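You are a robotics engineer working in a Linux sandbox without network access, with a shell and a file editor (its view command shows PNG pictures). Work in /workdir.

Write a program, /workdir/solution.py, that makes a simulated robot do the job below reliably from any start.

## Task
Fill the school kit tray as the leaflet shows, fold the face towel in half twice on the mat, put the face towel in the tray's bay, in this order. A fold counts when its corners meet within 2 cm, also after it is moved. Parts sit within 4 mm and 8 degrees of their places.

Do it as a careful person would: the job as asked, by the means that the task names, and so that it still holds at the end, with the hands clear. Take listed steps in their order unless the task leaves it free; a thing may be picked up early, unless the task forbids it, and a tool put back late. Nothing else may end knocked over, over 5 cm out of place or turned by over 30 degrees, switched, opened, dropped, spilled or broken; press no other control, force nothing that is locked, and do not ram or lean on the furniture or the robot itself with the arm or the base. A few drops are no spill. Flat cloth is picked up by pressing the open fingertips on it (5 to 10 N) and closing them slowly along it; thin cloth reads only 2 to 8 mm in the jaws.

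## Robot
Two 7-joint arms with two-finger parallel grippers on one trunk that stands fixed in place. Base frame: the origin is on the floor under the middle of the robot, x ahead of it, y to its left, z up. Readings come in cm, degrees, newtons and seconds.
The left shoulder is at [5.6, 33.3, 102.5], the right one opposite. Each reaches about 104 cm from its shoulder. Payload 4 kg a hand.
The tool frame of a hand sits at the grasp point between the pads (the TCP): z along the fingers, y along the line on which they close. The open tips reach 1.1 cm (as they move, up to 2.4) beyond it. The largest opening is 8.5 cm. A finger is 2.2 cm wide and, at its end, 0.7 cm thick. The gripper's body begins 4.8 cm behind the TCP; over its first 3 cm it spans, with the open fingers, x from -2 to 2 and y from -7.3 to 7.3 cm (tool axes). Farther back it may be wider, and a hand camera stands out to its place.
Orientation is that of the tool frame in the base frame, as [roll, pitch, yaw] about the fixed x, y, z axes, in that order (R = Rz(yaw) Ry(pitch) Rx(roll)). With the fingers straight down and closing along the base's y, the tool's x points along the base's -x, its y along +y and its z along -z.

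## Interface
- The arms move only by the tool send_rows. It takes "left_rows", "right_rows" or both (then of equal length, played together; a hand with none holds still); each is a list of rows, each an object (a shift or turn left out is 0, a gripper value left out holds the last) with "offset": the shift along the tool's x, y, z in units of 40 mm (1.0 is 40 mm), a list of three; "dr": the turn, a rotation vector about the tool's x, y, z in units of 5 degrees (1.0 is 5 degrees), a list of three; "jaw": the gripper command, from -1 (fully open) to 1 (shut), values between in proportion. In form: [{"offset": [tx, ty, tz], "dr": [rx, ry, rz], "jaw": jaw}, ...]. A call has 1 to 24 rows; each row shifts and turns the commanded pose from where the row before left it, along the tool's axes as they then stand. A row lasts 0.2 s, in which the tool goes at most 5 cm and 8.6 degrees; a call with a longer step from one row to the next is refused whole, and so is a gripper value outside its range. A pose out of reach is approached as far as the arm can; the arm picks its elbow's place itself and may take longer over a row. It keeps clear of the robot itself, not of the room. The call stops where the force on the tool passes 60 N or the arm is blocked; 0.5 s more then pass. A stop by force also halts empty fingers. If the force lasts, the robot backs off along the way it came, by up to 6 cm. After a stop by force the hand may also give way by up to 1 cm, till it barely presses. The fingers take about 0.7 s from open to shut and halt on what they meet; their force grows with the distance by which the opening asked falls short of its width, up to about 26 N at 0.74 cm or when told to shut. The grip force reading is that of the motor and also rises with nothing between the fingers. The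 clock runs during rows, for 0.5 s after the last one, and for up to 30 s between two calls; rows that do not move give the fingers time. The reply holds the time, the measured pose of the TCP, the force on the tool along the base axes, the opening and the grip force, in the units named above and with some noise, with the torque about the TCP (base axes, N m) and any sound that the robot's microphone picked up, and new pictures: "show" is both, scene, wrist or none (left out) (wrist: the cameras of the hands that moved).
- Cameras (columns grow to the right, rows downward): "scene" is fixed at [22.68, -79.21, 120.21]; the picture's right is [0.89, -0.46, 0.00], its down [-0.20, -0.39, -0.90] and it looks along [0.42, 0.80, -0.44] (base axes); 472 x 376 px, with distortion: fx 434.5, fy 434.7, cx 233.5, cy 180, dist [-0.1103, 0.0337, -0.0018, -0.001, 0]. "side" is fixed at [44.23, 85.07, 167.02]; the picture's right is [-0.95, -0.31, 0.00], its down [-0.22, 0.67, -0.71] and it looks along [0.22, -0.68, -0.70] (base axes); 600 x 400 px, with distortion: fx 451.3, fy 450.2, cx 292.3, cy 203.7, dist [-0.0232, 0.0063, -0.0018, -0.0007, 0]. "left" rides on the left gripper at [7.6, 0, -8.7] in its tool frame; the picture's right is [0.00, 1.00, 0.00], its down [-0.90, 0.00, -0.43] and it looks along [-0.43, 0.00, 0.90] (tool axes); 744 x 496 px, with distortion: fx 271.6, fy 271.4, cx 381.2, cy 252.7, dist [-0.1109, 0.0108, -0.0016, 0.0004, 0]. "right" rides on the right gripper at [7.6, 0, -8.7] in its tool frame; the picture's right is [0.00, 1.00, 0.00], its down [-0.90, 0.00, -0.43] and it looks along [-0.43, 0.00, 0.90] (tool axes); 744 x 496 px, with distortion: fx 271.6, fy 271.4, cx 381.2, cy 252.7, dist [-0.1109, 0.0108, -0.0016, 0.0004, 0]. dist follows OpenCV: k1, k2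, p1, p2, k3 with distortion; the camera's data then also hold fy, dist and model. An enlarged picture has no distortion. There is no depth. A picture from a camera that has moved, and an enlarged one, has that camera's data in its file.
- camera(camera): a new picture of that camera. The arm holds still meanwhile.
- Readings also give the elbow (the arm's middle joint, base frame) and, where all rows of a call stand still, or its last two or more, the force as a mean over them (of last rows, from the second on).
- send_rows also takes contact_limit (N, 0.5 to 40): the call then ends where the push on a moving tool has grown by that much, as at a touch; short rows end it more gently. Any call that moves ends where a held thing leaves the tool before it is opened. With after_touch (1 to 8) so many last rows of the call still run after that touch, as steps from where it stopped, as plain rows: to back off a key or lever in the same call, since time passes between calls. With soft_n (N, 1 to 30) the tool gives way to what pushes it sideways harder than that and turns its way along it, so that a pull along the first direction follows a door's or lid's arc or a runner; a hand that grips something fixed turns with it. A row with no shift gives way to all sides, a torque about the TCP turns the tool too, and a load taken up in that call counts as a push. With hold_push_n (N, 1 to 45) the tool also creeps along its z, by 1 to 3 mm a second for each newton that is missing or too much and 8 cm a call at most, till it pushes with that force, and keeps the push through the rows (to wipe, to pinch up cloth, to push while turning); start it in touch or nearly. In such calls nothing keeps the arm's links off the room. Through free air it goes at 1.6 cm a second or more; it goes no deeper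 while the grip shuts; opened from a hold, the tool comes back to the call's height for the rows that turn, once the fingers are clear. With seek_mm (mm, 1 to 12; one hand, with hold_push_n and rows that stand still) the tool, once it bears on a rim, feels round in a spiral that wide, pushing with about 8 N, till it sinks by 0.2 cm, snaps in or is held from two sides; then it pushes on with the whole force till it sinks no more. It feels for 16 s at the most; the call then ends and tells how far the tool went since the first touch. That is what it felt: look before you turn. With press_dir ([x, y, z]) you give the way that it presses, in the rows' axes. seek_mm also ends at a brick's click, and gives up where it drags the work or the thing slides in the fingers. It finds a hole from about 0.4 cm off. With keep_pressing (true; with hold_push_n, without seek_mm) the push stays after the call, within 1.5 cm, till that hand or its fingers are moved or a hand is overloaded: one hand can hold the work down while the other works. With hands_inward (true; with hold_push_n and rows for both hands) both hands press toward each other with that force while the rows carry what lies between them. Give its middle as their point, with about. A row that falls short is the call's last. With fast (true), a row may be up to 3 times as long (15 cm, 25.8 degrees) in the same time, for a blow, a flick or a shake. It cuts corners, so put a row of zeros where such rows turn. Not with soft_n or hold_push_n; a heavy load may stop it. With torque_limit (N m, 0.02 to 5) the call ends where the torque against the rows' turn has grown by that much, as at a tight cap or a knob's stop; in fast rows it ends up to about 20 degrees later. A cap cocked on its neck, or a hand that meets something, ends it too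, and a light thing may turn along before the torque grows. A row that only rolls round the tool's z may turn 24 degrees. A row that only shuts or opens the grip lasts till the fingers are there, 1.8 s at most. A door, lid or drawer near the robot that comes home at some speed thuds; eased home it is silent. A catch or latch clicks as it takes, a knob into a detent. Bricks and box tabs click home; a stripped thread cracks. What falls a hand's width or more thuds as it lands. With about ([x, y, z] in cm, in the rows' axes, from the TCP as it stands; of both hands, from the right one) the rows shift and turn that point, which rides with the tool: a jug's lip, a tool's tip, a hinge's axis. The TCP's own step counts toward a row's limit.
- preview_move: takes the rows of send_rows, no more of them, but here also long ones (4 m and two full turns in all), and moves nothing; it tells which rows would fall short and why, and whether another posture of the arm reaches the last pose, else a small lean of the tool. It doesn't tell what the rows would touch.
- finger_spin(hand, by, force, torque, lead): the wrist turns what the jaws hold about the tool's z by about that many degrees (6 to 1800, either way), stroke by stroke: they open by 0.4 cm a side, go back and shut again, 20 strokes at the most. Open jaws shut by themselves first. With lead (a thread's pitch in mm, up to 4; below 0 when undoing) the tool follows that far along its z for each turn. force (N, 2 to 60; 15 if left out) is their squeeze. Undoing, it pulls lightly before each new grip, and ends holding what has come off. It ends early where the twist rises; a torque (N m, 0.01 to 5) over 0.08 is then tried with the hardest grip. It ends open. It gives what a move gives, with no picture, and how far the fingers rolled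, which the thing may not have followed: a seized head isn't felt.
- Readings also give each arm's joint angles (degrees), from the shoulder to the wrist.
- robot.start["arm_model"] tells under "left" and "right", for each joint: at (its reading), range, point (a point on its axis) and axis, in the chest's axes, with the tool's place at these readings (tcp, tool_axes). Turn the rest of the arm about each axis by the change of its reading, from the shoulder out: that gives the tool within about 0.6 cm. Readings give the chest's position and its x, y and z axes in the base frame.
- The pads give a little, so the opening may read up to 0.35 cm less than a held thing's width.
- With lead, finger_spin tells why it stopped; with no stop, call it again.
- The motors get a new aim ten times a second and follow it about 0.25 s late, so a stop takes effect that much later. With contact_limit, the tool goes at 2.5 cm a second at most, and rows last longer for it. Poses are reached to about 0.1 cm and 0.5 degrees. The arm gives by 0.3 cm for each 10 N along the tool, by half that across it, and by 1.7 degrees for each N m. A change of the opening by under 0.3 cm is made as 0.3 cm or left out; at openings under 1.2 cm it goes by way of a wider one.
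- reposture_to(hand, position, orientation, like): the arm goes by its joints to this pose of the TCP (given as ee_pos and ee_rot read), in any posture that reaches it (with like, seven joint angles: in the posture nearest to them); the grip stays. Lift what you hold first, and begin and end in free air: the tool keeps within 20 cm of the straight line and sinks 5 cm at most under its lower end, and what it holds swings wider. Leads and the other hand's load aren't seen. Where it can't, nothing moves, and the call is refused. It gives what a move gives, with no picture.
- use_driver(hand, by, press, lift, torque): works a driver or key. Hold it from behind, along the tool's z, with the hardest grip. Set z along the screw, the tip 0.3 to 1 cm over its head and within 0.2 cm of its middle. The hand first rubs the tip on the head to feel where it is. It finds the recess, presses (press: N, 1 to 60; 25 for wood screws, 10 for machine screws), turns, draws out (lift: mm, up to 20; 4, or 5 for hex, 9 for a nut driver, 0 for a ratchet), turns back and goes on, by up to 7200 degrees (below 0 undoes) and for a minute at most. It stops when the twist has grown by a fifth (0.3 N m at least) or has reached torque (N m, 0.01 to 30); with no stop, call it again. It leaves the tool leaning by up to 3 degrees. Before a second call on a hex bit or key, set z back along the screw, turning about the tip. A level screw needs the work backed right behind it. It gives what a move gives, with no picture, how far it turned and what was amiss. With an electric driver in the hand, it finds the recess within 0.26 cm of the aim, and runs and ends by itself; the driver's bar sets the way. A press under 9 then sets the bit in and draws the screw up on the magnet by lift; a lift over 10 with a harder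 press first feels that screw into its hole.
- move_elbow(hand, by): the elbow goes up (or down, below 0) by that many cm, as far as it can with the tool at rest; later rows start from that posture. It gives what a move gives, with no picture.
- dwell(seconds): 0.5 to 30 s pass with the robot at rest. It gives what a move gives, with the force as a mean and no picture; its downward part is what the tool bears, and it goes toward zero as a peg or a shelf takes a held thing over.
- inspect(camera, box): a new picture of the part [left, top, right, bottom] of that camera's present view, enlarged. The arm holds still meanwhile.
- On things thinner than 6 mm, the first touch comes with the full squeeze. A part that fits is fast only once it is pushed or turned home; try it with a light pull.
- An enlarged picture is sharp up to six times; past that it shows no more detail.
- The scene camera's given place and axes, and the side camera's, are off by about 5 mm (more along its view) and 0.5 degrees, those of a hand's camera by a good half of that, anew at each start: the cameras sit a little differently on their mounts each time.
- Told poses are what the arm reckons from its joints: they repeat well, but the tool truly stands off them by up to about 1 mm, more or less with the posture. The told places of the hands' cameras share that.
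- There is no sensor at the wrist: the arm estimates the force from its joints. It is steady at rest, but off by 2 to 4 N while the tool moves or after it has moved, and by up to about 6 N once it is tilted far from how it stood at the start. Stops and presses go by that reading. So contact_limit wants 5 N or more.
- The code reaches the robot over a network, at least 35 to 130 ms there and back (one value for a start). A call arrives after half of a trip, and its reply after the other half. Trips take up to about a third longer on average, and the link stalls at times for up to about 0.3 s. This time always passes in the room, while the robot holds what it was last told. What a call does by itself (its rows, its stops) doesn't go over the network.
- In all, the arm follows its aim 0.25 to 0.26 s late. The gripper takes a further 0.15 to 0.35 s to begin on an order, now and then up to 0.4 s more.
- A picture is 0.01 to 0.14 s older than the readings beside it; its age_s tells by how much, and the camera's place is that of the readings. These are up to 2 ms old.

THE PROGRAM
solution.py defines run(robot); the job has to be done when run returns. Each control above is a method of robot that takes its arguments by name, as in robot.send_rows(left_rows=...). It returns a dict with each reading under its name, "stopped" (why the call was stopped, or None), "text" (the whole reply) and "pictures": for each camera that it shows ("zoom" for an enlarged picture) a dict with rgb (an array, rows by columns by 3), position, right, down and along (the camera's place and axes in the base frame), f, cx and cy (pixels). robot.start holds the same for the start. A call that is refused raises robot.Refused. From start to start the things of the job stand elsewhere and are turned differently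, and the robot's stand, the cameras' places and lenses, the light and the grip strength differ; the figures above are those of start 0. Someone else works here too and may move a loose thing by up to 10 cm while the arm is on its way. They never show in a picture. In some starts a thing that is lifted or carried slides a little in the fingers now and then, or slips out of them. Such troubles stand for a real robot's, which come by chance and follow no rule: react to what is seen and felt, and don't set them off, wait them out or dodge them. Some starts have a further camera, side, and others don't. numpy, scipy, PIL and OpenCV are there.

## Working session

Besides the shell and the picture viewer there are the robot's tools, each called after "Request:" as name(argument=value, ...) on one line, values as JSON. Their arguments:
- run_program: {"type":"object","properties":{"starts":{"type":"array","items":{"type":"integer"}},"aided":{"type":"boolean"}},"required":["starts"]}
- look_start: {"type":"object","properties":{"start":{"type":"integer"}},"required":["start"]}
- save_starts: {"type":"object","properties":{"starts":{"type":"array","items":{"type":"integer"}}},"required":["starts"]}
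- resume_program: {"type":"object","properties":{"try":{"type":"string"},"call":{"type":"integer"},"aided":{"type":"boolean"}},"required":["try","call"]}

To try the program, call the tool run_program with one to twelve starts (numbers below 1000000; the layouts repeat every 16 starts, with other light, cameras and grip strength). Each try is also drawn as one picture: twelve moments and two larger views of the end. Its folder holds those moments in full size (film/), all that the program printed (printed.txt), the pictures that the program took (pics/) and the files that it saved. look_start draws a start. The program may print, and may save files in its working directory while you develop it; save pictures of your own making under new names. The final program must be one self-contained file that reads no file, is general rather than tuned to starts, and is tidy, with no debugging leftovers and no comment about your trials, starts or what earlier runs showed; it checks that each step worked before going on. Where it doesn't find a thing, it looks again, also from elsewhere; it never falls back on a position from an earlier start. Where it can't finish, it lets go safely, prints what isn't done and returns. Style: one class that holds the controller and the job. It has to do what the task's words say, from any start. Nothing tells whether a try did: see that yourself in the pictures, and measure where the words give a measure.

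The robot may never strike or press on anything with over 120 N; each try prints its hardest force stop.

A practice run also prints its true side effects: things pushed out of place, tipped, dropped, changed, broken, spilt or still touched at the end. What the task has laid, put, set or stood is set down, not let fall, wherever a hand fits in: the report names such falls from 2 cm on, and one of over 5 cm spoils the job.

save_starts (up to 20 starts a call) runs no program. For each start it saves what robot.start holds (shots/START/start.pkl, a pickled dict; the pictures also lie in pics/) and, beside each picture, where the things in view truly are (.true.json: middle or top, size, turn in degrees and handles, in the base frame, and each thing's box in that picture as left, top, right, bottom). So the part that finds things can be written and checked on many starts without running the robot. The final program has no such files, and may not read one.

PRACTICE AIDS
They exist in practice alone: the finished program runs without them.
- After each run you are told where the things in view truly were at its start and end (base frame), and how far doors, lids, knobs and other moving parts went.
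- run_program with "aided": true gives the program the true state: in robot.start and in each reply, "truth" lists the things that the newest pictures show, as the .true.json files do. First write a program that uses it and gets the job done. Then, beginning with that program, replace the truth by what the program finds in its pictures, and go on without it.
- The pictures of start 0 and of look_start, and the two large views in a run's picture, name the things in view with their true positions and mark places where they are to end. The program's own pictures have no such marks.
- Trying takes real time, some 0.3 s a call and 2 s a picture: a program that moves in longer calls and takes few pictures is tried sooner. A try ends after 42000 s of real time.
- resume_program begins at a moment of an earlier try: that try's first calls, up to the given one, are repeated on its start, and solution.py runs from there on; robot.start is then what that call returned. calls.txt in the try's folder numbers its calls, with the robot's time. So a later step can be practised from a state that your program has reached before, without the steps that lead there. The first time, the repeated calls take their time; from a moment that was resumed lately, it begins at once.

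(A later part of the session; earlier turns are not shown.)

```bash
cd /workdir; cat src/d_plan.py src/e_parts.py
```

```text
    # ------------------------------------------------------------------ choosing grips

    def seat(self, part, tray=None):
        return (tray or self.tray) @ place(*part.socket, FLOOR)

    def obstacles(self, tray, places, without):
        """What a hand has to keep clear of, as (points, wanted gap) for each thing; the cabinet comes first."""
        rim = BAY + np.vstack([box_points((-half, -half, 0), (half, half, TRAY_HEIGHT), 1.) for half in (BAY_SIZE / 2, 10)])
        block = box_points((5, -10, 0), (15, 10, TRAY_HEIGHT), 1.)
        rim, block = rim[(np.abs(rim[:, :2] - BAY[:2]).max(1) > 9.5) & (rim[:, 2] > 1)], block[block[:, 2] > 1]
        leaflet = box_points((0, 1, 0), (0, 61, 29), 2.5) @ turn(Y, 30).T + LEAFLET[0, 0] * X
        cabinet = box_points(*CABINET, 3.)
        things = [(self.bench.apply(cabinet), 3.), (self.bench.apply(leaflet), 1.5), (tray.apply(rim), .8), (tray.apply(block), .3)]
        if self.stand:
            things.append((self.stand.apply(box_points((-2.2, -5.3, 0), (2.2, 5.3, 3), 1.)), 1.2))
        return things + [(pose.apply(part_points(part)), 1.2) for part, pose in places.items() if part is not without]

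    @staticmethod
    def grips(part, lying):
        """The ways to hold a part by its upper end; one that lies also by its middle, the fingertips short of its far side."""
        found = []
        depths = (1.9,) if part is ERASER else (3.,) if part is NOTEBOOK else (3.2, 2.2)
        sides = (0,) if part.round else (90, 270) if part is NOTEBOOK else (0, 90, 180, 270)
        leans = (-45, -30, -15, 0, 10, 20, 27, 35, 42, 50, 60) + (-120, -100, -75, 75, 100, 120) * lying
        amidships = [(azimuth, lean, part.size[2] / 2 + 1.1) for azimuth in sides for lean in (-90, 90) if lying]
        for azimuth, lean, depth in list(itertools.product(sides, leans, depths)) + amidships:
            width, breadth, R = part.size[azimuth % 180 == 0], part.size[azimuth % 180 > 0], tool(azimuth, lean)
            sine, cosine = abs(R[2, 0]), abs(R[2, 2])
            beyond = min(1.2 * sine, breadth / 2 - .15 - 1.1 * cosine) if lying and abs(lean) > 40 else 1.2 * sine
            ends = (part.size[2] - depth + 1.1 * sine) * UP + beyond * flat(R[:, 2])
            for aside in (-2.9, 2.9) if part is NOTEBOOK else (0,):
                if aside * R[1, 2] <= 1e-6:
                    pose = Pose(ends + aside * Y - tip(width) * R[:, 2], R)
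                    cost = (lean / 40) ** 2 + 2 * abs(depths[0] - depth) + width / 3
                    skews = (0, -1, 1, -1.6, 1.6) if part is NOTEBOOK else (0,)
                    found += [Grip(pose, width, lean, skew, cost + 10 * abs(skew)) for skew in skews]
        return found

    @staticmethod
    def taking_pose(source, grip):
        """Where the hand goes to take a part; a skew grip leans toward one face to gain reach."""
        pose = source @ grip.tool
        toward = grip.skew * np.sign(grip.tool.R[1, 2])
        return Pose(pose.p, source.R @ rz(7 * toward) @ turn(Y, -3 * grip.skew) @ grip.tool.R) if grip.skew else pose

    @staticmethod
    def opening(grip, taking):
        return min(8.5, grip.width + (1.6 if taking else .7))

    def tightness(self, hand, grip, where, things, taking):
        """How near a hand comes to other things, and to poses that have failed, as it takes or leaves a part at a pose."""
        pose = self.taking_pose(where, grip) if taking else where @ grip.tool
        cost, widths = 0, (self.opening(grip, taking), grip.width)[:1 + lies(where)]
        middles, halves = hand_boxes(widths[0])
        if (pose.apply(middles)[:, 2] - halves @ np.abs(pose.R[2]) < TABLE + np.where(middles[:, 2] > -3, .05, 1.5)).any():
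            return np.inf
        for points, wanted in things:
            gap = min(hand_gap(pose, width, points) for width in widths)
            cost += 8 * above(-gap, -wanted, wanted) + 100 * (gap < .15)
        return cost + sum(15 + 50 * (angle_between(pose, failed) < 25) for which, failed in self.shunned
                          if which == hand and norm((pose.p - failed.p)[:2]) < 4)

    def grip_cost(self, hand, grip, where, things, taking):
        """How awkward and how tight it is for a hand to take or leave a part at a pose."""
        cost = strain(hand, self.taking_pose(where, grip) if taking else where @ grip.tool)
        return cost if cost == np.inf else cost + self.tightness(hand, grip, where, things, taking)

    @staticmethod
    def alike(part, pose):
        """The poses in which a part looks and fits the same."""
        turns = range(0, 360, 15) if part.round else (0, 180) if part is CRAYONS else (0,)
        return [pose @ place(yaw=angle) for angle in turns]

    def best_ends(self, part, holds, pose, things, taking):
        """For each hold (hand, grip) that works, the best of a part's like poses: {number: (cost, pose)}."""
        ends = {i: cheapest((self.grip_cost(*hold, where, things, taking), where) for where in self.alike(part, pose))
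                for i, hold in enumerate(holds) if taking or not hold[1].skew}
        return {i: end for i, end in ends.items() if end[0] < np.inf}

    def plan(self, part, tray, places):
        """The best way for a part to its socket, as (cost, legs), with as few changes of grip as will do."""
        things = self.obstacles(tray, places, part)
        lying = part in places and lies(places[part])
        holds = list(itertools.product(HANDS, self.grips(part, lying)))
        if self.held:
            holds += [(hand, grip._replace(skew=0)) for hand, (_, grip) in self.held.items()]
            ways = {len(holds) - 1: (0, [Leg(*holds[-1], None, None)])}
        else:
            ways = {i: (cost + holds[i][1].cost, [Leg(*holds[i], where, None)])
                    for i, (cost, where) in self.best_ends(part, holds, places[part], things, True).items()}
        leaves = self.best_ends(part, holds, self.seat(part, tray), things, False)
        best = np.inf, None
        for good_enough in (8, 30, np.inf):
            best = cheapest([best] + [(cost + leaves[i][0] + above(abs(holds[i][1].lean - 8), 12, 10), ending(legs, leaves[i][1]))
                                      for i, (cost, legs) in ways.items() if i in leaves])
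            if best[0] <= good_enough:
                return best
            ways = self.handovers(ways, holds) if part is NOTEBOOK else self.stopovers(ways, holds, part, tray, things, lying)

    def stopovers(self, ways, holds, part, tray, things, lying):
        """Carries ways on by setting the part down in the bay, or on a free spot of the bench, and taking it anew."""
        everything = np.vstack([points for points, _ in things])
        free = [spot for spot in (self.bench @ place(u, v) for v in (57, 64, 72, 80) for u in (-13, -6))
                if norm(everything[:, :2] - spot.p[:2]).min() > 6.5]
        spots = [(0, tray @ place(-4, 1.5, FLOOR))] + [(3, spot) for spot in free[:1]]
        rests = [place(yaw=yaw) for yaw in range(0, 1 if part.round else 180 if part is CRAYONS else 360, 15)]
        rests += [place(yaw=yaw) @ stance.shifted(-part.size[2] / 2 * X) for stance in stances(part)[1:] * lying for yaw in range(0, 360, 45)]
        longer = {}
        for (extra, spot), rest in itertools.product(spots, rests):
            near = [thing for thing in things if norm(thing[0] - spot.p).min() < 22]
            stops = self.alike(part, spot @ rest)
            arrival = np.inf, None
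            for (cost, legs), stop in itertools.product(sorted(ways.values(), key=lambda way: way[0]), stops):
                if cost < arrival[0]:
                    arrival = cheapest([arrival, (cost + self.grip_cost(*legs[-1][:2], stop, near, False), ending(legs, stop))])
            for (i, (hand, grip)), stop in itertools.product(enumerate(holds), stops):
                cost, known = arrival[0] + extra + SECOND_GRIP + grip.cost, longer.get(i, (np.inf,))[0]
                if cost < known:
                    cost += self.grip_cost(hand, grip, stop, near, True)
                    if cost < known:
                        longer[i] = cost, arrival[1] + [Leg(hand, grip, stop, None)]
        return longer

    def handovers(self, ways, holds):
        """Carries ways on by passing the notebook from hand to hand in the air."""
        meetings = [self.bench @ place(-8, v, 6, yaw) for v in (22, 32) for yaw in range(0, 360, 15)]
        strains = np.array([[strain(hand, meeting @ grip.tool) for meeting in meetings] for hand, grip in holds])
        across = np.array([meeting.R[1] for meeting in meetings])
        longer = {}
        for i, (cost, legs) in sorted(ways.items(), key=lambda item: item[1][0]):
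            giver, first = holds[i]
            points = first.tool.apply(hand_points(first.width, 2.5))
            for j, (taker, second) in enumerate(holds):
                apart = across @ (second.tool.R[:, 2] - first.tool.R[:, 2]) * SIDE[giver]
                effort = cost + SECOND_GRIP + second.cost + strains[i] + strains[j] + above(-apart, -.8, .25)
                known = longer.get(j, (np.inf,))[0]
                if giver == taker or second.skew or effort.min() >= known:
                    continue
                gap = min(hand_gap(second.tool.shifted(-back * second.tool.R[:, 2]), 3.5, points) for back in (0, 3, 6))
                total, meeting = effort.min() + above(-gap, -2.5, 1), meetings[effort.argmin()]
                if gap > 1 and total < known:
                    longer[j] = total, ending(legs, meeting) + [Leg(taker, second, meeting, None)]
        return longer

    # ------------------------------------------------------------------ filling the tray

    def find_bench(self):
        """Finds the tray, whose first place gives the bench its frame, and calibrates the cameras over it."""
        for azimuth in (0, 40, -40):
            self.move({hand: Pose(np.array([46, 28 * SIDE[hand], 107.]), tool(azimuth, 25)) for hand in HANDS}, width=8.5)
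            if self.locate_tray([self.look(hand) for hand in HANDS]):
                break
        else:
            raise Failed('the tray is not to be seen')
        self.bench = self.tray
        for hand in ('right', 'left'):
            self.park(OTHER[hand])
            self.calibrate(hand)
        self.measure_tray('left')
        self.bench = self.tray

    def shift_tray(self, goal):
        """Slides the tray to a pose, holding the front wall of its bay; slowly, so that the parts do not rock."""
        def wall(tray, side):
            return tray @ Pose(np.array([-14.8, 0, 1.4 + tip(0)]), tool(90 * side))

        _, (hand, side) = cheapest((strain(hand, wall(self.tray, side)) + strain(hand, wall(goal, side)), (hand, side))
                                   for hand in HANDS for side in (-1, 1))
        self.park(OTHER[hand])
        for _ in range(4):
            self.travel(hand, wall(self.tray, side).shifted(14 * UP), width=2.6)
            self.measure_tray(hand)
            if norm(self.tray.p - goal.p) < 1.5 and angle_between(self.tray, goal) < 5:
                return
            self.travel(hand, wall(self.tray, side).shifted(3 * UP))
            if not self.move({hand: wall(self.tray, side)}, contact_limit=12):
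                continue
            self.grip(hand, 0)
            if self.width(hand) > .1:
                self.follow({hand: self.line(hand, self.pose(hand), wall(goal, side), .24, .5)})
                self.set_tray(goal)
            self.grip(hand, 2.6)
        raise Failed('the tray does not slide')

    def hover(self, hand, pose):
        """A pose right over another, from which the hand looks without touching anything."""
        tops = [where.apply(part_points(part, 50.))[:, 2].max() for part, where in self.places.items()
                if norm((where.p - pose.p)[:2]) < 20]
        return self.within_reach(hand, self.raised(hand, pose.shifted(2 * UP), max(tops + [TABLE + 8]) + 1.5))

    def check_bench(self, hand):
        """Makes sure that the loose parts in a hand's view are still where they were seen."""
        view = self.look(hand)
        for part, pose in self.places.items():
            shape = part_shape(part)
            if part not in self.seated and len(shape.edges(pose, view, self.in_sight(part))) > len(shape.points) / 5 \
                    and norm((pose.p - self.pose(hand).p)[:2]) < 20 \
                    and self.fit_part(part, pose, [view], (.25, .25, .1, .5, .5, 3))[1] < .25:
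                raise Moved(part)

    def take(self, part, leg):
        """Looks at a part from close by, takes it and lifts it off."""
        hand, grip = leg.hand, leg.grip
        likeness = self.places[part].inverse() @ leg.source
        self.travel(hand, self.hover(hand, self.taking_pose(leg.source, grip)), width=self.opening(grip, True))
        self.check_bench(hand)
        view = self.look(hand, self.places[part].apply(part_points(part, 50.) * [1.6, 1.2, 1]))
        tilt = .3 if self.places[part].R[2, 2] > .99 else 2
        where, support = self.fit_part(part, self.places[part], [view], (.3, .3, .08, tilt, tilt, .1 if part.round and tilt < 1 else 4))
        if support < .45 or angle_between(where, self.places[part]) > 20:
            raise Moved(part)
        self.places[part] = where
        goal, here = self.taking_pose(where @ likeness, grip), self.pose(hand)
        level = self.within_reach(hand, Pose(at(goal.p, here.p[2]), goal.R))
        near = goal.shifted(3.6 * UP)
        self.move({hand: level}, 1.)
        arrived = self.follow({hand: self.line(hand, level, near, 1.)}, contact_limit=20) and self.move({hand: goal}, .5, contact_limit=12)
        if not arrived and norm(self.pose(hand).p - goal.p) > .5:
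            self.rise(hand, 4)
            self.shunned.append((hand, goal))
            raise Failed('the hand met something on its way to the ' + part.name)
        self.grip(hand, grip.width - .7)
        if abs(self.width(hand) - grip.width + .15) > .45:
            self.grip(hand, self.opening(grip, True))
            self.rise(hand, 4)
            raise Failed('the jaws missed the ' + part.name)
        del self.places[part]
        self.held[hand] = part, grip
        self.rise(hand, 4 if part is NOTEBOOK else 1.5, .8)

    def holding(self, hand, where):
        """The pose of a hand that puts the part that it holds at a pose."""
        return where @ self.held[hand][1].tool

    def let_go(self, hand):
        part, grip = self.held.pop(hand)
        self.places[part] = self.pose(hand) @ grip.tool.inverse()
        self.grip(hand, self.opening(grip, False))
        self.rise(hand, 3.6)

    def stand_down(self, hand, where):
        """Sets the held part down on a level surface."""
        self.travel(hand, self.holding(hand, where).shifted(4 * UP))
        self.watch(OTHER[hand])
        self.measure_held(hand, False)
        self.move({hand: self.holding(hand, where).shifted(.8 * UP)}, 1.)
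        self.move({hand: self.holding(hand, where)}, .2, contact_limit=8)
        self.let_go(hand)

    def pass_on(self, giver, where, grip):
        """Passes the held notebook to the other hand."""
        taker = OTHER[giver]
        self.travel(giver, self.holding(giver, where))
        self.watch(taker)
        self.measure_held(giver, False)
        self.move({giver: self.holding(giver, where)}, 1.)
        goal = where @ grip.tool
        back = goal.shifted(-6 * goal.R[:, 2])
        self.travel(taker, back.shifted(-8 * SIDE[giver] * Y), width=3.)
        if not (self.move({taker: back}, 2.) and self.move({taker: goal}, contact_limit=12)):
            self.move({taker: back}, 2.)
            raise Failed('the hands do not meet')
        self.grip(taker, 0)
        if self.width(taker) < .25:
            self.grip(taker, 3.)
            self.move({taker: back}, 2.)
            raise Failed('the jaws missed the notebook')
        self.held[taker] = self.held.pop(giver)[0], grip
        self.grip(giver, 3.)
        here = self.pose(giver)
        clear = here.shifted(-6 * here.R[:, 2])
        self.follow({giver: self.line(giver, here, clear, 1.5) + self.line(giver, clear, clear.shifted(8 * SIDE[giver] * Y))})

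    def insert(self, hand, likeness):
        """Lowers the held part into its socket, and sees that it has entered before it goes all the way.

        The notebook goes in corner first, and is drawn to that end of its slot before it is set upright.
        """
        part, depth = self.held[hand][0], TRAY_HEIGHT - FLOOR
        end = np.sign((likeness @ self.held[hand][1].tool).p[1]) * (part is NOTEBOOK)
        corner = place(0, end * part.size[1] / 2)

        def over(tray, height, aside=(0, 0), slide=0., tilt=0.):
            tilting = corner @ Pose(end * slide * Y, turn(X, -end * tilt)) @ corner.inverse()
            return self.holding(hand, self.seat(part, tray) @ place(*aside, height) @ tilting @ likeness)

        self.travel(hand, over(self.tray, depth + 2.5))
        self.watch(OTHER[hand])
        for aside in [(0, 0)] + sorted(itertools.product((0, -.13, .13, -.25, .25), (0,) if end else (0, -.16, .16)), key=norm):
            tray = self.measure_held(hand, True)
            self.move({hand: over(tray, depth + 1.2, aside, -.5, 5)}, 1.)
            self.move({hand: over(tray, depth + .4, aside, -.5, 5)}, .4)
            entered = self.move({hand: over(tray, depth - (.55 if end else .9), aside, -.5, 5)}, .2, contact_limit=8)
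            if entered and end:
                self.follow({hand: [over(tray, depth - down, aside, slide, tilt) for down, slide, tilt in (
                    (.55, -.1, 5), (.55, .3, 5), (.55, .3, 3.5), (.55, .3, 2), (.6, .3, 1), (.7, .2, 0), (.9, 0, 0))]}, contact_limit=10)
            tray = self.measure_held(hand, True)
            foot = self.seat(part, tray).inverse() @ self.pose(hand) @ self.held[hand][1].tool.inverse()
            if foot.apply(part_points(part, 50.))[:, 2].min() < depth - .5 and foot.p[2] < depth - .35 and foot.R[2, 2] > .997:
                self.move({hand: over(tray, .05)}, .4, contact_limit=10)
                self.let_go(hand)
                return self.check_seat(part, hand)
            self.rise(hand, 2.5)
        raise Failed('the %s does not enter its socket' % part.name)

    def check_seat(self, part, hand):
        """Looks with both hands whether a part stands on the floor of its socket."""
        self.move({hand: self.within_reach(hand, self.pose(hand).shifted(3 * UP))})
        points = np.vstack([self.seat(part).apply(part_points(part, 50.)), self.tray.apply(BLOCK.points)])
        views = [self.look(each, points) for each in (hand, OTHER[hand])]
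        for view in views:
            seen, support = self.fit_tray(self.tray, view)
            view.pose = self.tray @ seen.inverse() @ view.pose if support > .4 else view.pose
        seated, support = self.fit_seated(part, views)
        if not seated or support < .4:
            raise Moved(part)
        self.seated.append(part)
        self.set_tray(self.tray)

    def right_notebook(self):
        """Sets the notebook upright if it has come to lean in its slot."""
        for _ in range(2):
            view = self.look(self.check_tray(), self.seat(NOTEBOOK).apply(part_points(NOTEBOOK, 50.)))
            seat, others = self.seat(NOTEBOOK), self.in_sight(NOTEBOOK)
            pose, support = fit(part_shape(NOTEBOOK), seat, seat @ place(z=1.5), (.05, .15, .05, .2, 3, .2), [view], others)
            if support < .4 or angle_between(pose, seat) < 2:
                return
            holds = list(itertools.product(HANDS, self.grips(NOTEBOOK, False)))
            ends = self.best_ends(NOTEBOOK, holds, seat, self.obstacles(self.tray, self.places, NOTEBOOK), False)
            cost, hold = cheapest((cost, holds[i]) for i, (cost, _) in ends.items())
            if cost > 100:
                return
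            hand, grip = hold
            self.park(OTHER[hand])
            self.travel(hand, self.hover(hand, seat @ grip.tool), width=3.3)
            if self.move({hand: seat @ grip.tool}, contact_limit=8):
                self.grip(hand, grip.width - .3)
                self.grip(hand, 2.)
            self.rise(hand, 4)

    def strokes(self, part, things):
        """Paths for the middle of the rounded fingertips, pressed on a lying part, that draw it toward open ground: (cost, path)."""
        pose, tree = self.places[part], spatial.cKDTree(things[:, :2])
        body, centre, along = pose.apply(part_points(part)), middle(part, pose), flat(pose.R[:, 2])
        way = max(circle(2), key=lambda way: sum(np.sqrt(tree.query((body + by * way)[:, :2])[0]).mean() for by in (1, 2, 3)))
        across, half = np.cross(UP, along), part.size[not part.round and abs(pose.R[2, 0]) < .7] / 2
        if abs(centre[2] - half - self.ground(centre)) < .5:
            centre = at(centre, self.ground(centre) + half)
        shares, radius = np.linspace(0, 1, 10)[:, None], half + TIP_RADIUS
        for first in (-.4, -.2, 0, .1, .2, .3, .4):
            if part.round:  # it rolls, and the fingertips roll over it
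                angles, forward = first + (.8 - first) * shares, np.sign(way @ across) * across
                path = radius * ((angles - first + np.sin(angles)) * forward + np.cos(angles) * UP) + 3 * shares * (way @ along) * along
            else:
                path = radius * UP + (2 * max(first, 0) + 4.5 * shares) * way
            yield 10 * first, centre + path - .2 * UP

    def nudge(self, part):
        """Draws a lying part out from where the jaws cannot get round it; it then has to be looked for anew."""
        things, options = np.vstack([points for points, _ in self.obstacles(self.tray, self.places, part)]), []
        axis = heading(self.places[part].R[:, 2])
        for (cost, stops), hand, azimuth, lean in itertools.product(self.strokes(part, things), HANDS, range(0, 360, 30), (0, 15, 30)):
            R = tool(axis + azimuth, lean)
            path = [Pose(stop - (tip(0) - TIP_RADIUS) * R[:, 2], R) for stop in stops]
            cost += strain(hand, path[0]) + strain(hand, path[-1]) + abs(azimuth % 180 - 90) / 10 + lean / 15
            if cost < np.inf and min(hand_gap(pose, 0, things) for pose in path[::3]) > .2:
                options.append((cost, (hand, path)))
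        if options:
            hand, path = cheapest(options)[1]
            self.park(OTHER[hand])
            self.travel(hand, path[0].shifted(4 * UP), width=0)
            if self.move({hand: path[0].shifted(.4 * UP)}, 1., contact_limit=10):
                self.follow({hand: path[:1] + path})
            self.rise(hand, 4)
            self.shunned = []
            raise Moved(part)

    def put_in(self, part):
        _, legs = self.plan(part, self.tray, self.places)
        if not self.held and part is not NOTEBOOK and lies(self.places[part]):
            if legs is None or self.tightness(*legs[0][:3], self.obstacles(self.tray, self.places, part), True) > 14:
                self.nudge(part)
        if legs is None:
            raise Failed('no hand can take the ' + part.name)
        for leg, following in zip(legs, legs[1:] + [None]):
            self.park(OTHER[leg.hand])
            if leg.hand not in self.held:
                self.take(part, leg)
            if following is None:
                self.insert(leg.hand, self.seat(part).inverse() @ leg.target)
            elif part is NOTEBOOK:
                self.pass_on(leg.hand, leg.target, following.grip)
            else:
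                self.stand_down(leg.hand, leg.target)

    def empty_hands(self):
        """Sets down in the bay whatever a hand still holds."""
        for hand, (part, grip) in list(self.held.items()):
            with contextlib.suppress(Failed):
                self.park(OTHER[hand])
                pose = self.pose(hand)
                points = (pose @ grip.tool.inverse()).apply(part_points(part, 50.))
                self.travel(hand, pose.shifted(self.tray.apply(BAY + 4.5 * UP) - at(points.mean(0), points[:, 2].min())))
                self.move({hand: self.pose(hand).shifted(-4.3 * UP)}, .3, contact_limit=6)
            if hand in self.held:
                self.let_go(hand)
                self.astray[part] = middle(part, self.places[part])

    def fill_tray(self):
        self.find_loose_parts()
        self.shift_tray(self.bench @ place(-PULL))
        for part in LEAFLET_ORDER:
            troubles, self.shunned = [], []
            while part not in self.seated:
                try:
                    self.recover(troubles)
                    if part not in self.seated:
                        self.put_in(part)
                except Failed as trouble:
                    troubles.append(trouble)
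                    if len(troubles) > 11:
                        raise
        self.right_notebook()
        self.shift_tray(self.bench)

    def recover(self, troubles):
        """Finds anew what failed steps may have moved; after two failures in a row a held part is set down."""
        if troubles and isinstance(troubles[-1], Moved):
            part = troubles[-1].part
            self.astray[part] = middle(part, self.places[part])
        for hand, (part, grip) in list(self.held.items()):
            if self.width(hand) < grip.width - .5 or isinstance(troubles[-1], Slipped):
                self.astray[part] = at(self.pose(hand).p, TABLE)
                del self.held[hand]
        if len(troubles) % 2 == 0 and NOTEBOOK in self.seated:
            self.empty_hands()
        if troubles:
            self.check_tray()
        self.find_strays()
```

```bash
cd /workdir; cat src/a_head.py; cat tnudge.py src/x16.py src/x17.py src/z_run.py
```

```text
"""Fills the school kit tray, folds the face towel twice and lays it in the tray's bay.

Lengths are in cm and angles in degrees, in the robot's base frame. The frame of the tray, and of
a part that sits in it, has x from the bay toward the sockets, y to the left and z up.
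"""
import contextlib
import functools
import itertools
from collections import namedtuple

import cv2
import numpy as np
from scipy import ndimage, spatial
from scipy.spatial.transform import Rotation

X, Y, UP = np.eye(3)
HANDS = ('left', 'right')
SIDE = {'left': 1, 'right': -1}
OTHER = {'left': 'right', 'right': 'left'}
SHOULDER = {'left': np.array([6, 33, 102.5]), 'right': np.array([6, -33, 102.5])}
UPPER_ARM, FOREARM, WRIST = 42.1, 31.4, 30.95
LEAST_BEND = 6.  # the wrist flips where it straightens
TIP_RADIUS = 1.2  # of the fingertips, across their width
TABLE = 73.0
CLEAR = TABLE + 17.5

TRAY_HEIGHT, FLOOR = 3.5, .4
BAY, BAY_SIZE = np.array([-5., 0, 0]), 19.2
MAT = np.array([1, 31.5, 0])
LEAFLET = np.array([(u, v, z) for u, z in ((17.5, 0), (24, 0), (32, 25.5), (38, 25.5)) for v in (1, 61)])
TOWEL, TOWEL_THICKNESS = 30.2, .6
CABINET = (-2, -40, 0), (30, -24, 50)
FRONT_EDGE = -19.
PULL = 11.  # how far the tray is drawn toward the robot while it is filled
SECOND_GRIP = 7.
PINCH = 4.5  # the opening of the jaws as they are pressed on cloth
SCOOPS = (1.9, 5), (2.2, 3), (1.6, 6)  # distances from the towel's end, and tilts, at which the outer finger takes both layers
LEAST_WIDTH = {1: .15, 2: .49, 4: .8}  # what the jaws read with so many layers of towel in them
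OVERHANG = 5.3  # how far the folded towel's corners are slid over the table's edge

# The hand's ways with the folded towel, as (x, z, tilt, opening): from the table's edge, and from the middle of the bay.
REACHING = ((-9, 5, 55, 8.5), (-8, -4.8, 72, 8.5), (-.7, -4.8, 75, 8.5), (-.8, -3.8, 75, 8.5), (-1.6, -2.2, 75, 8.5), (-2, -.9, 75, 8.5))
CLAMPING = tuple(np.linspace(REACHING[-1], (-1.9, -.2, 67, 1.8), 14)[1:])
LIFTING = ((0, 6, 40, 1.3), (4, 17, 25, 1.3), (5, 23, 25, 1.3))
LAYING = ((6, 23, 25, 1.3), (10.5, 19, 28, 1.3), (10.5, 17.5, 28, 1.3), (4.5, 13, 30, 1.3), (-3, 6, 33, 1.3), (-6.2, 1.8, 33, 1.3))
LEAVING = ((-6.2, 1.8, 33, 3.5), (-9, 6, 33, 3.5), (-9.5, 11, 30, 3.5))

# The share of red in each colour, and its share of blue as the imaginary part.
COLOURS = {'beige': [.375 + .27j], 'mat': [.24 + .31j, .3 + .29j], 'pink': [.47 + .28j, .43 + .3j, .4 + .315j, .372 + .328j], 'teal': [.14 + .435j, .25 + .385j],
           'white': [.338 + .315j], 'brown': [.46 + .2j], 'yellow': [.54 + .05j, .49 + .12j], 'red': [.6 + .17j, .69 + .12j],
           'green': [.24 + .2j, .3 + .17j], 'blue': [.18 + .52j, .24 + .46j], 'purple': [.37 + .41j]}
TABLE_COLOUR = np.array([.375, .355, .27])
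GROUND = ('beige', 'mat', 'pink', 'teal')
UNSEEN = .35

# cap: the length of the upper end that has the colour; socket and hole: the place and size of its opening in the tray.
Part = namedtuple('Part', 'name size round colour cap socket hole')
NOTEBOOK = Part('notebook', (.7, 9.4, 14.6), False, 'yellow', 10.5, (13.5, 0), (.91, 9.7))
ERASER = Part('eraser', (1.25, 2.2, 5.6), False, 'white', 5.6, (13.21, 7.51), (1.47, 2.48))
HIGHLIGHTER = Part('highlighter', (1.6, 1.6, 9.), True, 'green', 9., (13.21, -7.41), (1.8,))
CRAYONS = Part('crayon box', (2.3, 6.1, 9.5), False, 'red', 9.5, (8., 5.61), (2.58, 6.39))
TUBE = Part('pencil tube', (3.6, 3.6, 10.), True, 'blue', 2.8, (8., -2.), (3.82,))
GLUE = Part('glue stick', (2., 2., 8.5), True, 'purple', 2.6, (8., -7.11), (2.21,))
SPIRAL = .4  # the share of the notebook's width that is its binding
LEAFLET_ORDER = (NOTEBOOK, ERASER, HIGHLIGHTER, CRAYONS, TUBE, GLUE)


class Pose(namedtuple('Pose', 'p R')):
    """A place and a rotation matrix; a @ b chains two poses."""

    def __matmul__(self, other):
        return Pose(self.p + self.R @ other.p, self.R @ other.R)

    def inverse(self):
        return Pose(-self.p @ self.R, self.R.T)

    def shifted(self, by):
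        return Pose(self.p + by, self.R)

    def apply(self, points):
        return np.asarray(points, float) @ self.R.T + self.p

    def local(self, points):
        return (np.asarray(points, float) - self.p) @ self.R


# tool: the TCP in the part's frame; skew: by how much the jaws meet the part askew before they shut.
Grip = namedtuple('Grip', 'tool width lean skew cost')
# One hand's share of a part's way: it takes the part at `source` and brings it to `target`.
Leg = namedtuple('Leg', 'hand grip source target')


def ending(legs, target):
    return legs[:-1] + [legs[-1]._replace(target=target)]


def turn(axis, degrees):
    return Rotation.from_rotvec(np.radians(degrees) * np.asarray(axis, float)).as_matrix()


def rz(degrees):
    return turn(UP, degrees)


def place(x=0., y=0., z=0., yaw=0.):
    return Pose(np.array([x, y, z], float), rz(yaw))


def norm(v):
    return np.linalg.norm(v, axis=-1)


def unit(v):
    return v / np.maximum(norm(v), 1e-9)[..., None]


def flat(v):
    return unit(np.asarray(v, float) * [1, 1, 0])


def at(p, z):
    return np.array([p[0], p[1], z], float)


def heading(v):
    return np.degrees(np.arctan2(v[..., 1], v[..., 0]))


def wrap(angle, period=360.):
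    return (angle + period / 2) % period - period / 2


def above(value, limit, scale):
    """A cost that grows with the square of the excess over a limit."""
    return (np.maximum(value - limit, 0) / scale) ** 2


def cheapest(options):
    return min(options, key=lambda option: option[0], default=(np.inf, None))


def tool(azimuth, lean=0.):
    """Fingers down and leaning toward the azimuth, the camera on that side, the jaws closing across."""
    return rz(azimuth) @ turn(Y, -lean) @ np.diag([1., -1, -1])


def jaw(width):
    return float(np.clip(1 - width / 4.25, -1, 1))


def tip(width):
    """How far the fingertips stand beyond the TCP at an opening."""
    return 2.4 - 5.715 * (1 - np.sqrt(1 - ((width / 2 - .52) / 5.715) ** 2))


def hand_boxes(width):
    """The hand at an opening, as boxes in the tool frame: (middles, half sizes)."""
    h, t = width / 2, tip(width)
    knuckle, elbow = h + 3.3, 6.2 + .13 * width
    finger = [(-1.1, 1.1, h, h + .7, t - 3.75, t), (-1.1, 1.1, h, h + 1.35, t - 4.2, t - .65),
              (-1.95, 1.95, h + .2, h + 1.4, t - 7, t - 3.5), (-1.35, 1.35, h, knuckle, t - 5.7, t - 4.2),
              (-1.35, 1.35, h, max(knuckle, (knuckle + elbow) / 2), t - 7.4, t - 5.7), (-1.35, 1.35, 0, elbow, -9, t - 7.4)]
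    body = [(-2, 2, -4.2, 4.2, -10, -4.7), (-3.8, 3.8, -3.8, 3.8, -14, -10), (-5.5, -3.2, -1.5, 1.5, -11.9, -8.2),
            (6.4, 9.6, -1.5, 1.5, -11.4, -8.2), (3, 7, -.8, .8, -12.5, -10), (3, 7.7, -4.6, 4.6, -16.7, -13.5),
            (-4.6, 4.6, -4.6, 4.6, -36, -14)]
    boxes = np.array(finger + [(a, b, -d, -c, e, f) for a, b, c, d, e, f in finger] + body).reshape(-1, 3, 2)
    return boxes.mean(2), np.diff(boxes)[..., 0] / 2


def box_points(low, high, spacing):
    """Points spread over the faces of a box."""
    axes = [np.linspace(a, b, int(np.ceil((b - a) / spacing)) + 1) for a, b in zip(low, high)]
    points = np.stack(np.meshgrid(*axes), -1).reshape(-1, 3)
    return points[((points == low) | (points == high)).any(1)]


@functools.lru_cache(None)
def hand_points(width, spacing):
    return np.vstack([box_points(m - s, m + s, spacing) for m, s in zip(*hand_boxes(width))])


def part_points(part, spacing=1.2):
    a, b, height = part.size
    points = box_points((-a / 2, -b / 2, 0), (a / 2, b / 2, height), spacing)
    if part.round:
        points[:, :2] *= np.minimum(1, a / 2 / np.maximum(norm(points[:, :2]), 1e-6))[:, None]
    return points


def hand_gap(hand_pose, width, points):
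    """The least distance between the hand and some points; below zero where they meet."""
    local = hand_pose.local(points)
    local = local[(np.abs(local[:, :2]) < 13).all(1) & (local[:, 2] < 6)]
    if not len(local):
        return 3.
    middles, halves = hand_boxes(width)
    return min(3., (np.abs(local[:, None] - middles) - halves).max(2).min())


def wrist_offset(hand, pose):
    return pose.p - WRIST * pose.R[:, 2] - SHOULDER[hand]


def roll(hand, pose):
    """Roughly the last joint's angle: zero with the camera on the side away from the shoulder."""
    return -heading(flat(wrist_offset(hand, pose)) @ pose.R)


def joints(hand, pose):
    """Shoulder, elbow (as high as it goes), wrist and TCP."""
    offset = wrist_offset(hand, pose)
    span, along = norm(offset), unit(offset)
    ahead = np.clip((UPPER_ARM ** 2 + span ** 2 - FOREARM ** 2) / (2 * span), 0, UPPER_ARM)
    elbow = ahead * along + np.sqrt(UPPER_ARM ** 2 - ahead ** 2) * unit(UP - along[2] * along)
    return np.array([0 * UP, elbow, offset, pose.p - SHOULDER[hand]]) + SHOULDER[hand]


def wrist_angles(hand, pose):
    """How far the wrist bends toward the shoulder, how far it bends in all, and how far the tool is twisted."""
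    shoulder, elbow, wrist, _ = joints(hand, pose)
    forearm, fingers = unit(wrist - elbow), pose.R[:, 2]
    inward = np.cross(flat(np.cross(UP, wrist - shoulder)), forearm)
    twist = wrap(heading(np.cross(forearm, fingers) @ pose.R) + 90)
    return np.degrees(np.arctan2(fingers @ inward, fingers @ forearm)), np.degrees(np.arccos(fingers @ forearm)), twist


def strain(hand, pose):
    """How near a pose, and the 4 cm over it, come to the arm's limits; infinite beyond them."""
    offset = wrist_offset(hand, pose)
    span = norm(offset)
    if not 28 < span < 72.4 or norm(offset + 4 * UP) > 72.9:
        return np.inf
    inward, bend, twist = wrist_angles(hand, pose)
    twist = max(abs(twist), abs(roll(hand, pose)))
    if inward < LEAST_BEND or bend > 110 or twist > 150:
        return np.inf
    crowding = above(-norm((pose.p - SHOULDER[OTHER[hand]])[:2]), -40, 1.)
    return above(span, 66, 3) + above(-span, -36, 3) + above(-inward, -16, 4) + above(bend, 90, 10) + above(twist, 80, 35) + crowding


def polyline(corners, step):
    """Points at even steps along a broken line, from the first step to its end."""
    corners = np.array(corners, float)
    run = np.r_[0, np.cumsum(norm(np.diff(corners[:, :3], axis=0)))]
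    marks = np.linspace(0, run[-1], int(run[-1] / step) + 2)[1:]
    return np.stack([np.interp(marks, run, column) for column in corners.T], 1)


def way(frame, *points):
    """Points given in a level frame, as (x, y, z, yaw) in the base frame."""
    return [(*frame.apply(point), heading(frame.R[:, 0])) for point in points]


def arc(start, end, step, turning):
    """Level frames at even steps from one to another."""
    yaw, angle = heading(start.R[:, 0]), heading(end.R[:, 0] @ start.R)
    count = int(max(norm(end.p - start.p) / step, abs(angle) / turning)) + 1
    return [place(*start.p + t * (end.p - start.p), yaw + t * angle) for t in np.arange(1, count + 1) / count]


def between(corners, sides):
    """The frame in the middle of an edge: its y runs from the corner on side -1 to that on side 1."""
    along = sum(sides[hand] * corners[hand] for hand in HANDS)
    return place(*sum(corners.values()) / 2, heading(along) - 90)


def fingertips(point, R, width):
    """The pose of a hand whose rounded fingertips rest on a point."""
    return Pose(point + .5 * UP - (tip(width) - .5) * R[:, 2] + .6 * np.clip(4 * R[2, 0], -1, 1) * R[:, 0], R)


def tilted(frame, x, z, tilt, width, axes):
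    """The pose of a hand that tilts toward a frame's x, one finger under the other and its tip at x and z."""
    R = frame.R @ turn(Y, -tilt)
    return Pose(frame.apply([x, 0, z]) + R @ (width / 2 * X - tip(width) * axes[:, 2]), R @ axes)


def angle_between(a, b):
    return np.degrees(Rotation.from_matrix(a.R.T @ b.R).magnitude())


class Failed(Exception):
    """A step did not work."""


class Slipped(Failed):
    """A thing has slipped out of the fingers."""


class Moved(Failed):
    """A part is not where it was seen."""

    def __init__(self, part):
        super().__init__('the %s is not where it was' % part.name)
        self.part = part
import sys,time
exec(''.join(open('src/%s.py'%n).read() for n in ('a_head','a_see','b_move','c_see','d_plan','e_parts')))
import json,glob
def load(st):
    T={}
    for f in glob.glob('shots/%d/pics/*.true.json'%st):
        x=json.load(open(f)); x=x if isinstance(x,list) else x.get('things',x)
        for t in x: T[t['name']]=t
    return None,T
np.set_printoptions(precision=1,suppress=True)
class J(KitPacker):
    def __init__(s): s.held={}; s.shunned=[]
    def park(s,h): pass
    def travel(s,h,g,width=None): print(h,s.tray.local(g.p)-BAY,"%.2f"%g.R[2,0],'az %d'%heading(g.R[:,0]@s.tray.R),end=' ')
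    def move(s,*a,**k): return False
    def rise(s,*a): pass
for st in map(int,sys.argv[1:]):
    d,T=load(st); j=J(); b=T["tray's bay"]; j.bench=place(*b['top'][:2],TABLE,b['yaw']+90)@place(5); j.tray=j.bench@place(-PULL); j.stand=None
    for part in (HIGHLIGHTER,ERASER,CRAYONS):
      for wall in (0,90,180,270):
        j.places={NOTEBOOK:j.seat(NOTEBOOK)}
        j.places[part]=j.tray@place(*BAY[:2],FLOOR,wall)@place(9.6-part.size[1]/2,9.6-part.size[2],0,90)@stances(part)[1]
        t0=time.time(); c,legs=0,None; print(st,part.name,wall,'%.0f'%c,legs and '%.0f'%j.tightness(*legs[0][:3],j.obstacles(j.tray,j.places,part),True),'%.0fs'%(time.time()-t0),end=' ')
        try: j.nudge(part); print('none')
        except Moved: print('%.0fs'%(time.time()-t0))
class Wrap:
    def __init__(s, robot):
        s.r = robot; st = dict(robot.start); pics = {}; truth = []
        for h in HANDS + ('scene',):
            r = robot.camera(camera=h); st.update(r); pics[h] = r['pictures'][h]; truth += r['truth']
        st['pictures'] = pics; st['truth'] = truth; s.start = st
    def __getattr__(s, n): return getattr(s.r, n)
def state(b, part, hand, tag):
    b.tag = tag; b.call('camera', camera=hand); t = b.known["tray's bay"]
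    b.tray = place(*t['top'][:2], TABLE, t['yaw'] + 90) @ place(5); c = b.tp(part)
    print(tag, 'bay', t['top'][:2], t['yaw'] + 90, 'part', b.tray.local(c[0]) - BAY, c[2] - t['yaw'], 'F', b.state[hand + '_contact_force'])
    return c[0]
def run(robot):
    b = Logged(Wrap(robot))
    if 'truth' not in robot.start: return b.work()
    hand, part = 'right', Q['part']
    c = state(b, part, hand, 'start'); b.bench = b.tray @ place(PULL); b.seated = [NOTEBOOK]; b.set_tray(b.tray)
    for kind, *a in Q['do']:
        if kind == 'probe':
            az, depth = a
            R = b.tray.R @ tool(az); P0 = lambda y, z: Pose(b.tray.apply([2, y, z + tip(0)]), R)
            b.travel(hand, P0(6.5, 6), width=0); y0 = np.array(b.known["tray's bay"]['top'])
            b.move({hand: P0(6.5, 3.5 - depth)}); b.move({hand: P0(9.6, 3.5 - depth)}, .4); p = b.pose(hand).p
            b.move({hand: b.pose(hand).shifted(-2 * b.tray.R[:, 1])}); b.rise(hand, 12, 4); c = state(b, part, hand, 'probe %d %.1f' % (az, depth))
            print('    finger centre to wall', 9.6 - b.tray.local(p)[1])
        if kind == 'rake':
            az, lean, off, press, d, step = a
            d = b.tray.R @ np.r_[d, 0]; n = b.tray.R @ np.r_[Q['n'], 0]
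            top = at(c + off * n, 2 * c[2] - TABLE - FLOOR if not part.round else TABLE + FLOOR + part.size[0])
            goal = fingertips(top - press * UP, b.tray.R @ tool(az, lean), 0)
            b.travel(hand, goal.shifted(4 * UP), width=0); b.move({hand: goal.shifted(.5 * UP)}, 1., contact_limit=8); b.move({hand: goal}, .3)
            print('    pressed', b.state[hand + '_contact_force'], b.pose(hand).p - goal.p)
            b.follow({hand: b.line(hand, goal, goal.shifted(d), step)}); print('    end', b.state[hand + '_contact_force'])
            b.rise(hand, 2); b.rise(hand, 10, 4); c = state(b, part, hand, 'rake')
def run(robot):
    import traceback
    b = Logged(Wrap(robot)); part = Q['part']
    t = b.known["tray's bay"]; b.tray = place(*t['top'][:2], TABLE, t['yaw'] + 90) @ place(5)
    b.bench = Q['bench']; b.seated = [NOTEBOOK] + Q.get('seated', []); b.set_tray(b.tray)
    for h in HANDS: b.park(OTHER[h]); b.calibrate(h)
    b.check_tray(); c = b.tp(part)[0]; b.astray[part] = c; b.places[part] = place(*c)
    troubles = []
    try:
        while part not in b.seated:
            try:
                b.recover(troubles); t = b.known["tray's bay"]
                print('\n', b.tray.local(b.tp(part)[0]) - BAY, b.tp(part)[2] - t['yaw'], 'tray', t['top'][:2], t['yaw'] + 90, end=' ')
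                if Q.get('stop'): b.take = lambda *a: 1 / 0
                if part not in b.seated: b.put_in(part)
            except Failed as trouble:
                troubles.append(trouble)
                if len(troubles) > 4: raise
    except Exception as e:
        log(traceback.format_exc()); print('END', repr(e))


def run(robot):
    KitPacker(robot).work()
```

```bash
cd /workdir; cat src/b_move.py
```

```text
class KitPacker:
    """The controller of both arms, and the job."""

    def __init__(self, robot):
        self.robot = robot
        self.state = dict(robot.start)
        self.aim = {hand: self.pose(hand) for hand in HANDS}
        self.mount = {hand: self.pose(hand).inverse() @ camera_pose(robot.start['pictures'][hand]) for hand in HANDS}
        self.gains = dict.fromkeys(HANDS, 1.)
        self.bench = self.tray = self.stand = self.folded = None
        self.places, self.seated, self.held, self.astray, self.on_cloth = {}, [], {}, {}, []
        self.shunned = []  # (hand, pose) that an arm has failed to take
        self.scoops = itertools.cycle(SCOOPS)

    # ------------------------------------------------------------------ moving

    def call(self, control, **arguments):
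        reply = getattr(self.robot, control)(**arguments)
        self.state.update(reply)
        for hand in HANDS:
            if hand + '_rows' in arguments or arguments.get('hand') == hand:
                self.aim[hand] = self.pose(hand)
        if 'left the tool' in (reply.get('stopped') or ''):
            raise Slipped('something slipped out of the fingers')
        return reply

    def pose(self, hand):
        return Pose(np.array(self.state[hand + '_ee_pos'], float),
                    Rotation.from_euler('xyz', self.state[hand + '_ee_rot'], degrees=True).as_matrix())

    def width(self, hand):
        return self.state[hand + '_grip_width']

    @staticmethod
    def line(hand, start, end, step=4.6, turning=7.5):
        """Poses from start to end, a row apart; the tool rolls the way that keeps its last joint in range."""
        axis = np.cross(start.R[:, 2], end.R[:, 2])
        swing = np.degrees(np.arctan2(norm(axis), start.R[:, 2] @ end.R[:, 2]))
        wanted = roll(hand, end) - roll(hand, start)
        twist = wanted + wrap(heading(end.R[:, 0] @ turn(unit(axis), swing) @ start.R) - wanted)
        count = int(max(norm(end.p - start.p) / step, np.hypot(swing, twist) / turning)) + 1
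        return [Pose(start.p + t * (end.p - start.p), turn(unit(axis), swing * t) @ start.R @ rz(twist * t))
                for t in np.arange(1, count + 1) / count]

    def rows(self, hand, path):
        rows, last = [], self.aim[hand]
        for pose in path:
            change = last.inverse() @ pose
            vector = Rotation.from_matrix(change.R).as_rotvec(degrees=True)
            count = int(max(norm(change.p) / 4.95, norm(vector) / 8.5)) + 1
            for i in range(count):
                offset = Rotation.from_rotvec(-vector * i / count, degrees=True).apply(change.p / count)
                rows.append({'offset': (offset / 4).tolist(), 'dr': (vector / count / 5).tolist()})
            last = pose
        return rows

    def follow(self, paths, width=None, **options):
        """Plays paths of one or both hands together, with one opening or one for each row; tells whether they ran to their end."""
        rows = {hand: self.rows(hand, path) for hand, path in paths.items()}
        count = max(map(len, rows.values()))
        for some in rows.values():
            some += [{} for _ in range(count - len(some))]
            for row, opening in zip(some, () if width is None else np.atleast_1d(width)):
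                row['jaw'] = jaw(opening)
        for i in range(0, count, 24):
            reply = self.call('send_rows', **{hand + '_rows': some[i:i + 24] for hand, some in rows.items()}, **options)
            if reply['stopped'] or 'out of reach' in reply['text']:
                return False
        for hand, path in paths.items():  # friction stops the arm a little short of its aim
            self.aim[hand] = self.pose(hand).shifted(.6 * np.clip(path[-1].p - self.pose(hand).p, -.15, .15))
        return True

    def move(self, goals, step=4.6, **options):
        return self.follow({hand: self.line(hand, self.pose(hand), goal, step) for hand, goal in goals.items()}, **options)

    def sweep(self, hand, poses, step, **options):
        """Moves a hand straight from pose to pose."""
        path = [self.pose(hand)]
        for pose in poses:
            path += self.line(hand, path[-1], pose, step, 5.)
        if not self.follow({hand: path[1:]}, **options):
            raise Failed('the %s arm is held up' % hand)

    def rise(self, hand, by, step=1.2):
        self.move({hand: self.pose(hand).shifted(by * UP)}, step)

    def grip(self, hand, width):
        self.call('send_rows', **{hand + '_rows': [{'jaw': jaw(width)}]})

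    def bulk(self, hand, spacing):
        """Points of a hand and what it holds, in the tool frame."""
        points = hand_points(self.width(hand), 2 * spacing)
        if hand not in self.held:
            return points
        part, grip = self.held[hand]
        return np.vstack([points, grip.tool.local(part_points(part, spacing))])

    def raised(self, hand, pose, level):
        return pose.shifted(max(0., level - pose.apply(self.bulk(hand, 50.))[:, 2].min()) * UP)

    def within_reach(self, hand, pose):
        """Leans a pose about its lowest point till the arm reaches it with a bent wrist; near the shoulder it rises."""
        bulk = self.bulk(hand, 50.)
        for _ in range(60):
            offset = wrist_offset(hand, pose)
            too_far = norm(offset) > 72.6
            if norm(offset) < 27:
                pose = pose.shifted(.5 * UP)
                continue
            if not too_far and wrist_angles(hand, pose)[0] >= LEAST_BEND:
                break
            pivot = min(pose.apply(bulk), key=lambda point: point[2])
            lean = turn(unit(np.cross(offset, offset + SHOULDER[hand] - pivot)) if too_far else flat(np.cross(UP, offset)), 1.)
            pose = Pose(pivot + lean @ (pose.p - pivot), lean @ pose.R)
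        return pose

    def lifts(self, hand, path):
        """How far each pose of a path has to rise: an empty hand passes over everything, a load as low as is safe."""
        if hand not in self.held:
            bulk = self.bulk(hand, 50.)
            return np.array([max(0., CLEAR - pose.apply(bulk)[:, 2].min()) for pose in path])
        tops = np.vstack([points for points, _ in self.obstacles(self.tray, self.places, None)[1:]])
        tree, bulk, lifts = spatial.cKDTree(tops[:, :2]), self.bulk(hand, 1.5), []
        for pose in path:
            points = pose.apply(bulk)
            margin = min(4., 1.3 + .2 * min(norm((pose.p - end.p)[:2]) for end in (path[0], path[-1])))
            pairs = spatial.cKDTree(points[:, :2]).sparse_distance_matrix(tree, margin, output_type='ndarray')
            lifts.append(np.r_[0, TABLE + 3.5 - points[:, 2], tops[pairs['j'], 2] + 2 - points[pairs['i'], 2]].max())
        return ndimage.maximum_filter1d(lifts, 5)

    def route(self, hand, goal):
        """A path straight up, across above what is on the bench, and straight down to the goal."""
        start = self.pose(hand)
        level = [start] + self.line(hand, start, goal, 1.5 if hand in self.held else 2.3, 3.75)
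        for i in range(1, len(level) - 1):
            inward = wrist_angles(hand, level[i])[0]
            lean = np.clip(20 - inward, 0, 3 * min(i, len(level) - 1 - i))
            level[i] = Pose(level[i].p, turn(flat(np.cross(UP, wrist_offset(hand, level[i]))), lean) @ level[i].R)
        across = [pose.shifted(lift * UP) for pose, lift in zip(level, self.lifts(hand, level))]
        path = self.line(hand, start, across[0], 3.) + across[::2] + across[-1:] * 2 + self.line(hand, across[-1], goal, 3.)
        return [self.within_reach(hand, pose) for pose in path[:-1]] + [goal]

    def travel(self, hand, goal, width=None):
        """Takes a hand to a pose over the top of everything, in another posture of the arm if need be."""
        swivel, shoulder, _, _, _, wrist, _ = self.state[hand + '_joint angles']
        if hand not in self.held and (wrist < -LEAST_BEND or shoulder < -8 and abs(swivel) > 80):
            self.unwind(hand)
        if not self.follow({hand: self.route(hand, goal)}, width=width):
            self.unwind(hand)
            if not self.follow({hand: self.route(hand, goal)}, width=width):
                self.shunned.append((hand, goal))
                raise Failed('the %s arm cannot get there' % hand)

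    def unwind(self, hand):
        """Draws a hand back, high over the bench, and gives the arm its plain posture: elbow up, wrist unwound."""
        self.move({hand: self.within_reach(hand, self.raised(hand, self.pose(hand), CLEAR + 6))})
        here, azimuth = self.pose(hand), 5 * SIDE[hand]
        spot = at(SHOULDER[hand] + 40 * rz(azimuth)[:, 0], CLEAR + 16)
        self.move({hand: Pose(spot, tool(azimuth + roll(hand, here) * -.8))})
        self.elbow_up(hand, 2)
        for lean in (0, 45):
            with contextlib.suppress(self.robot.Refused):
                orientation = Rotation.from_matrix(tool(azimuth, lean)).as_euler('xyz', degrees=True)
                return self.call('reposture_to', hand=hand, position=spot.tolist(), orientation=orientation.tolist(),
                                 like=[-5., 10., 0., 100., 0., 65. - lean, 0.])
            here = self.pose(hand)
            wrist = here.p - WRIST * here.R[:, 2]
            swing = np.cross(here.R[:, 2], unit(wrist - self.state[hand + '_elbow']))
            R = turn(unit(swing), np.degrees(np.arcsin(norm(swing)))) @ here.R
            self.move({hand: Pose(spot, R)})

    def elbow_up(self, hand, least=5):
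        gain = joints(hand, self.pose(hand))[1, 2] - self.state[hand + '_elbow'][2]
        if gain > least:
            with contextlib.suppress(self.robot.Refused):
                self.call('move_elbow', hand=hand, by=float(gain - .5))

    def park(self, hand):
        rest = Pose(np.array([43, 52 * SIDE[hand], 100.]), tool(0, 10))
        if norm(self.pose(hand).p - rest.p) > 2:
            self.travel(hand, rest)
            self.elbow_up(hand)
```

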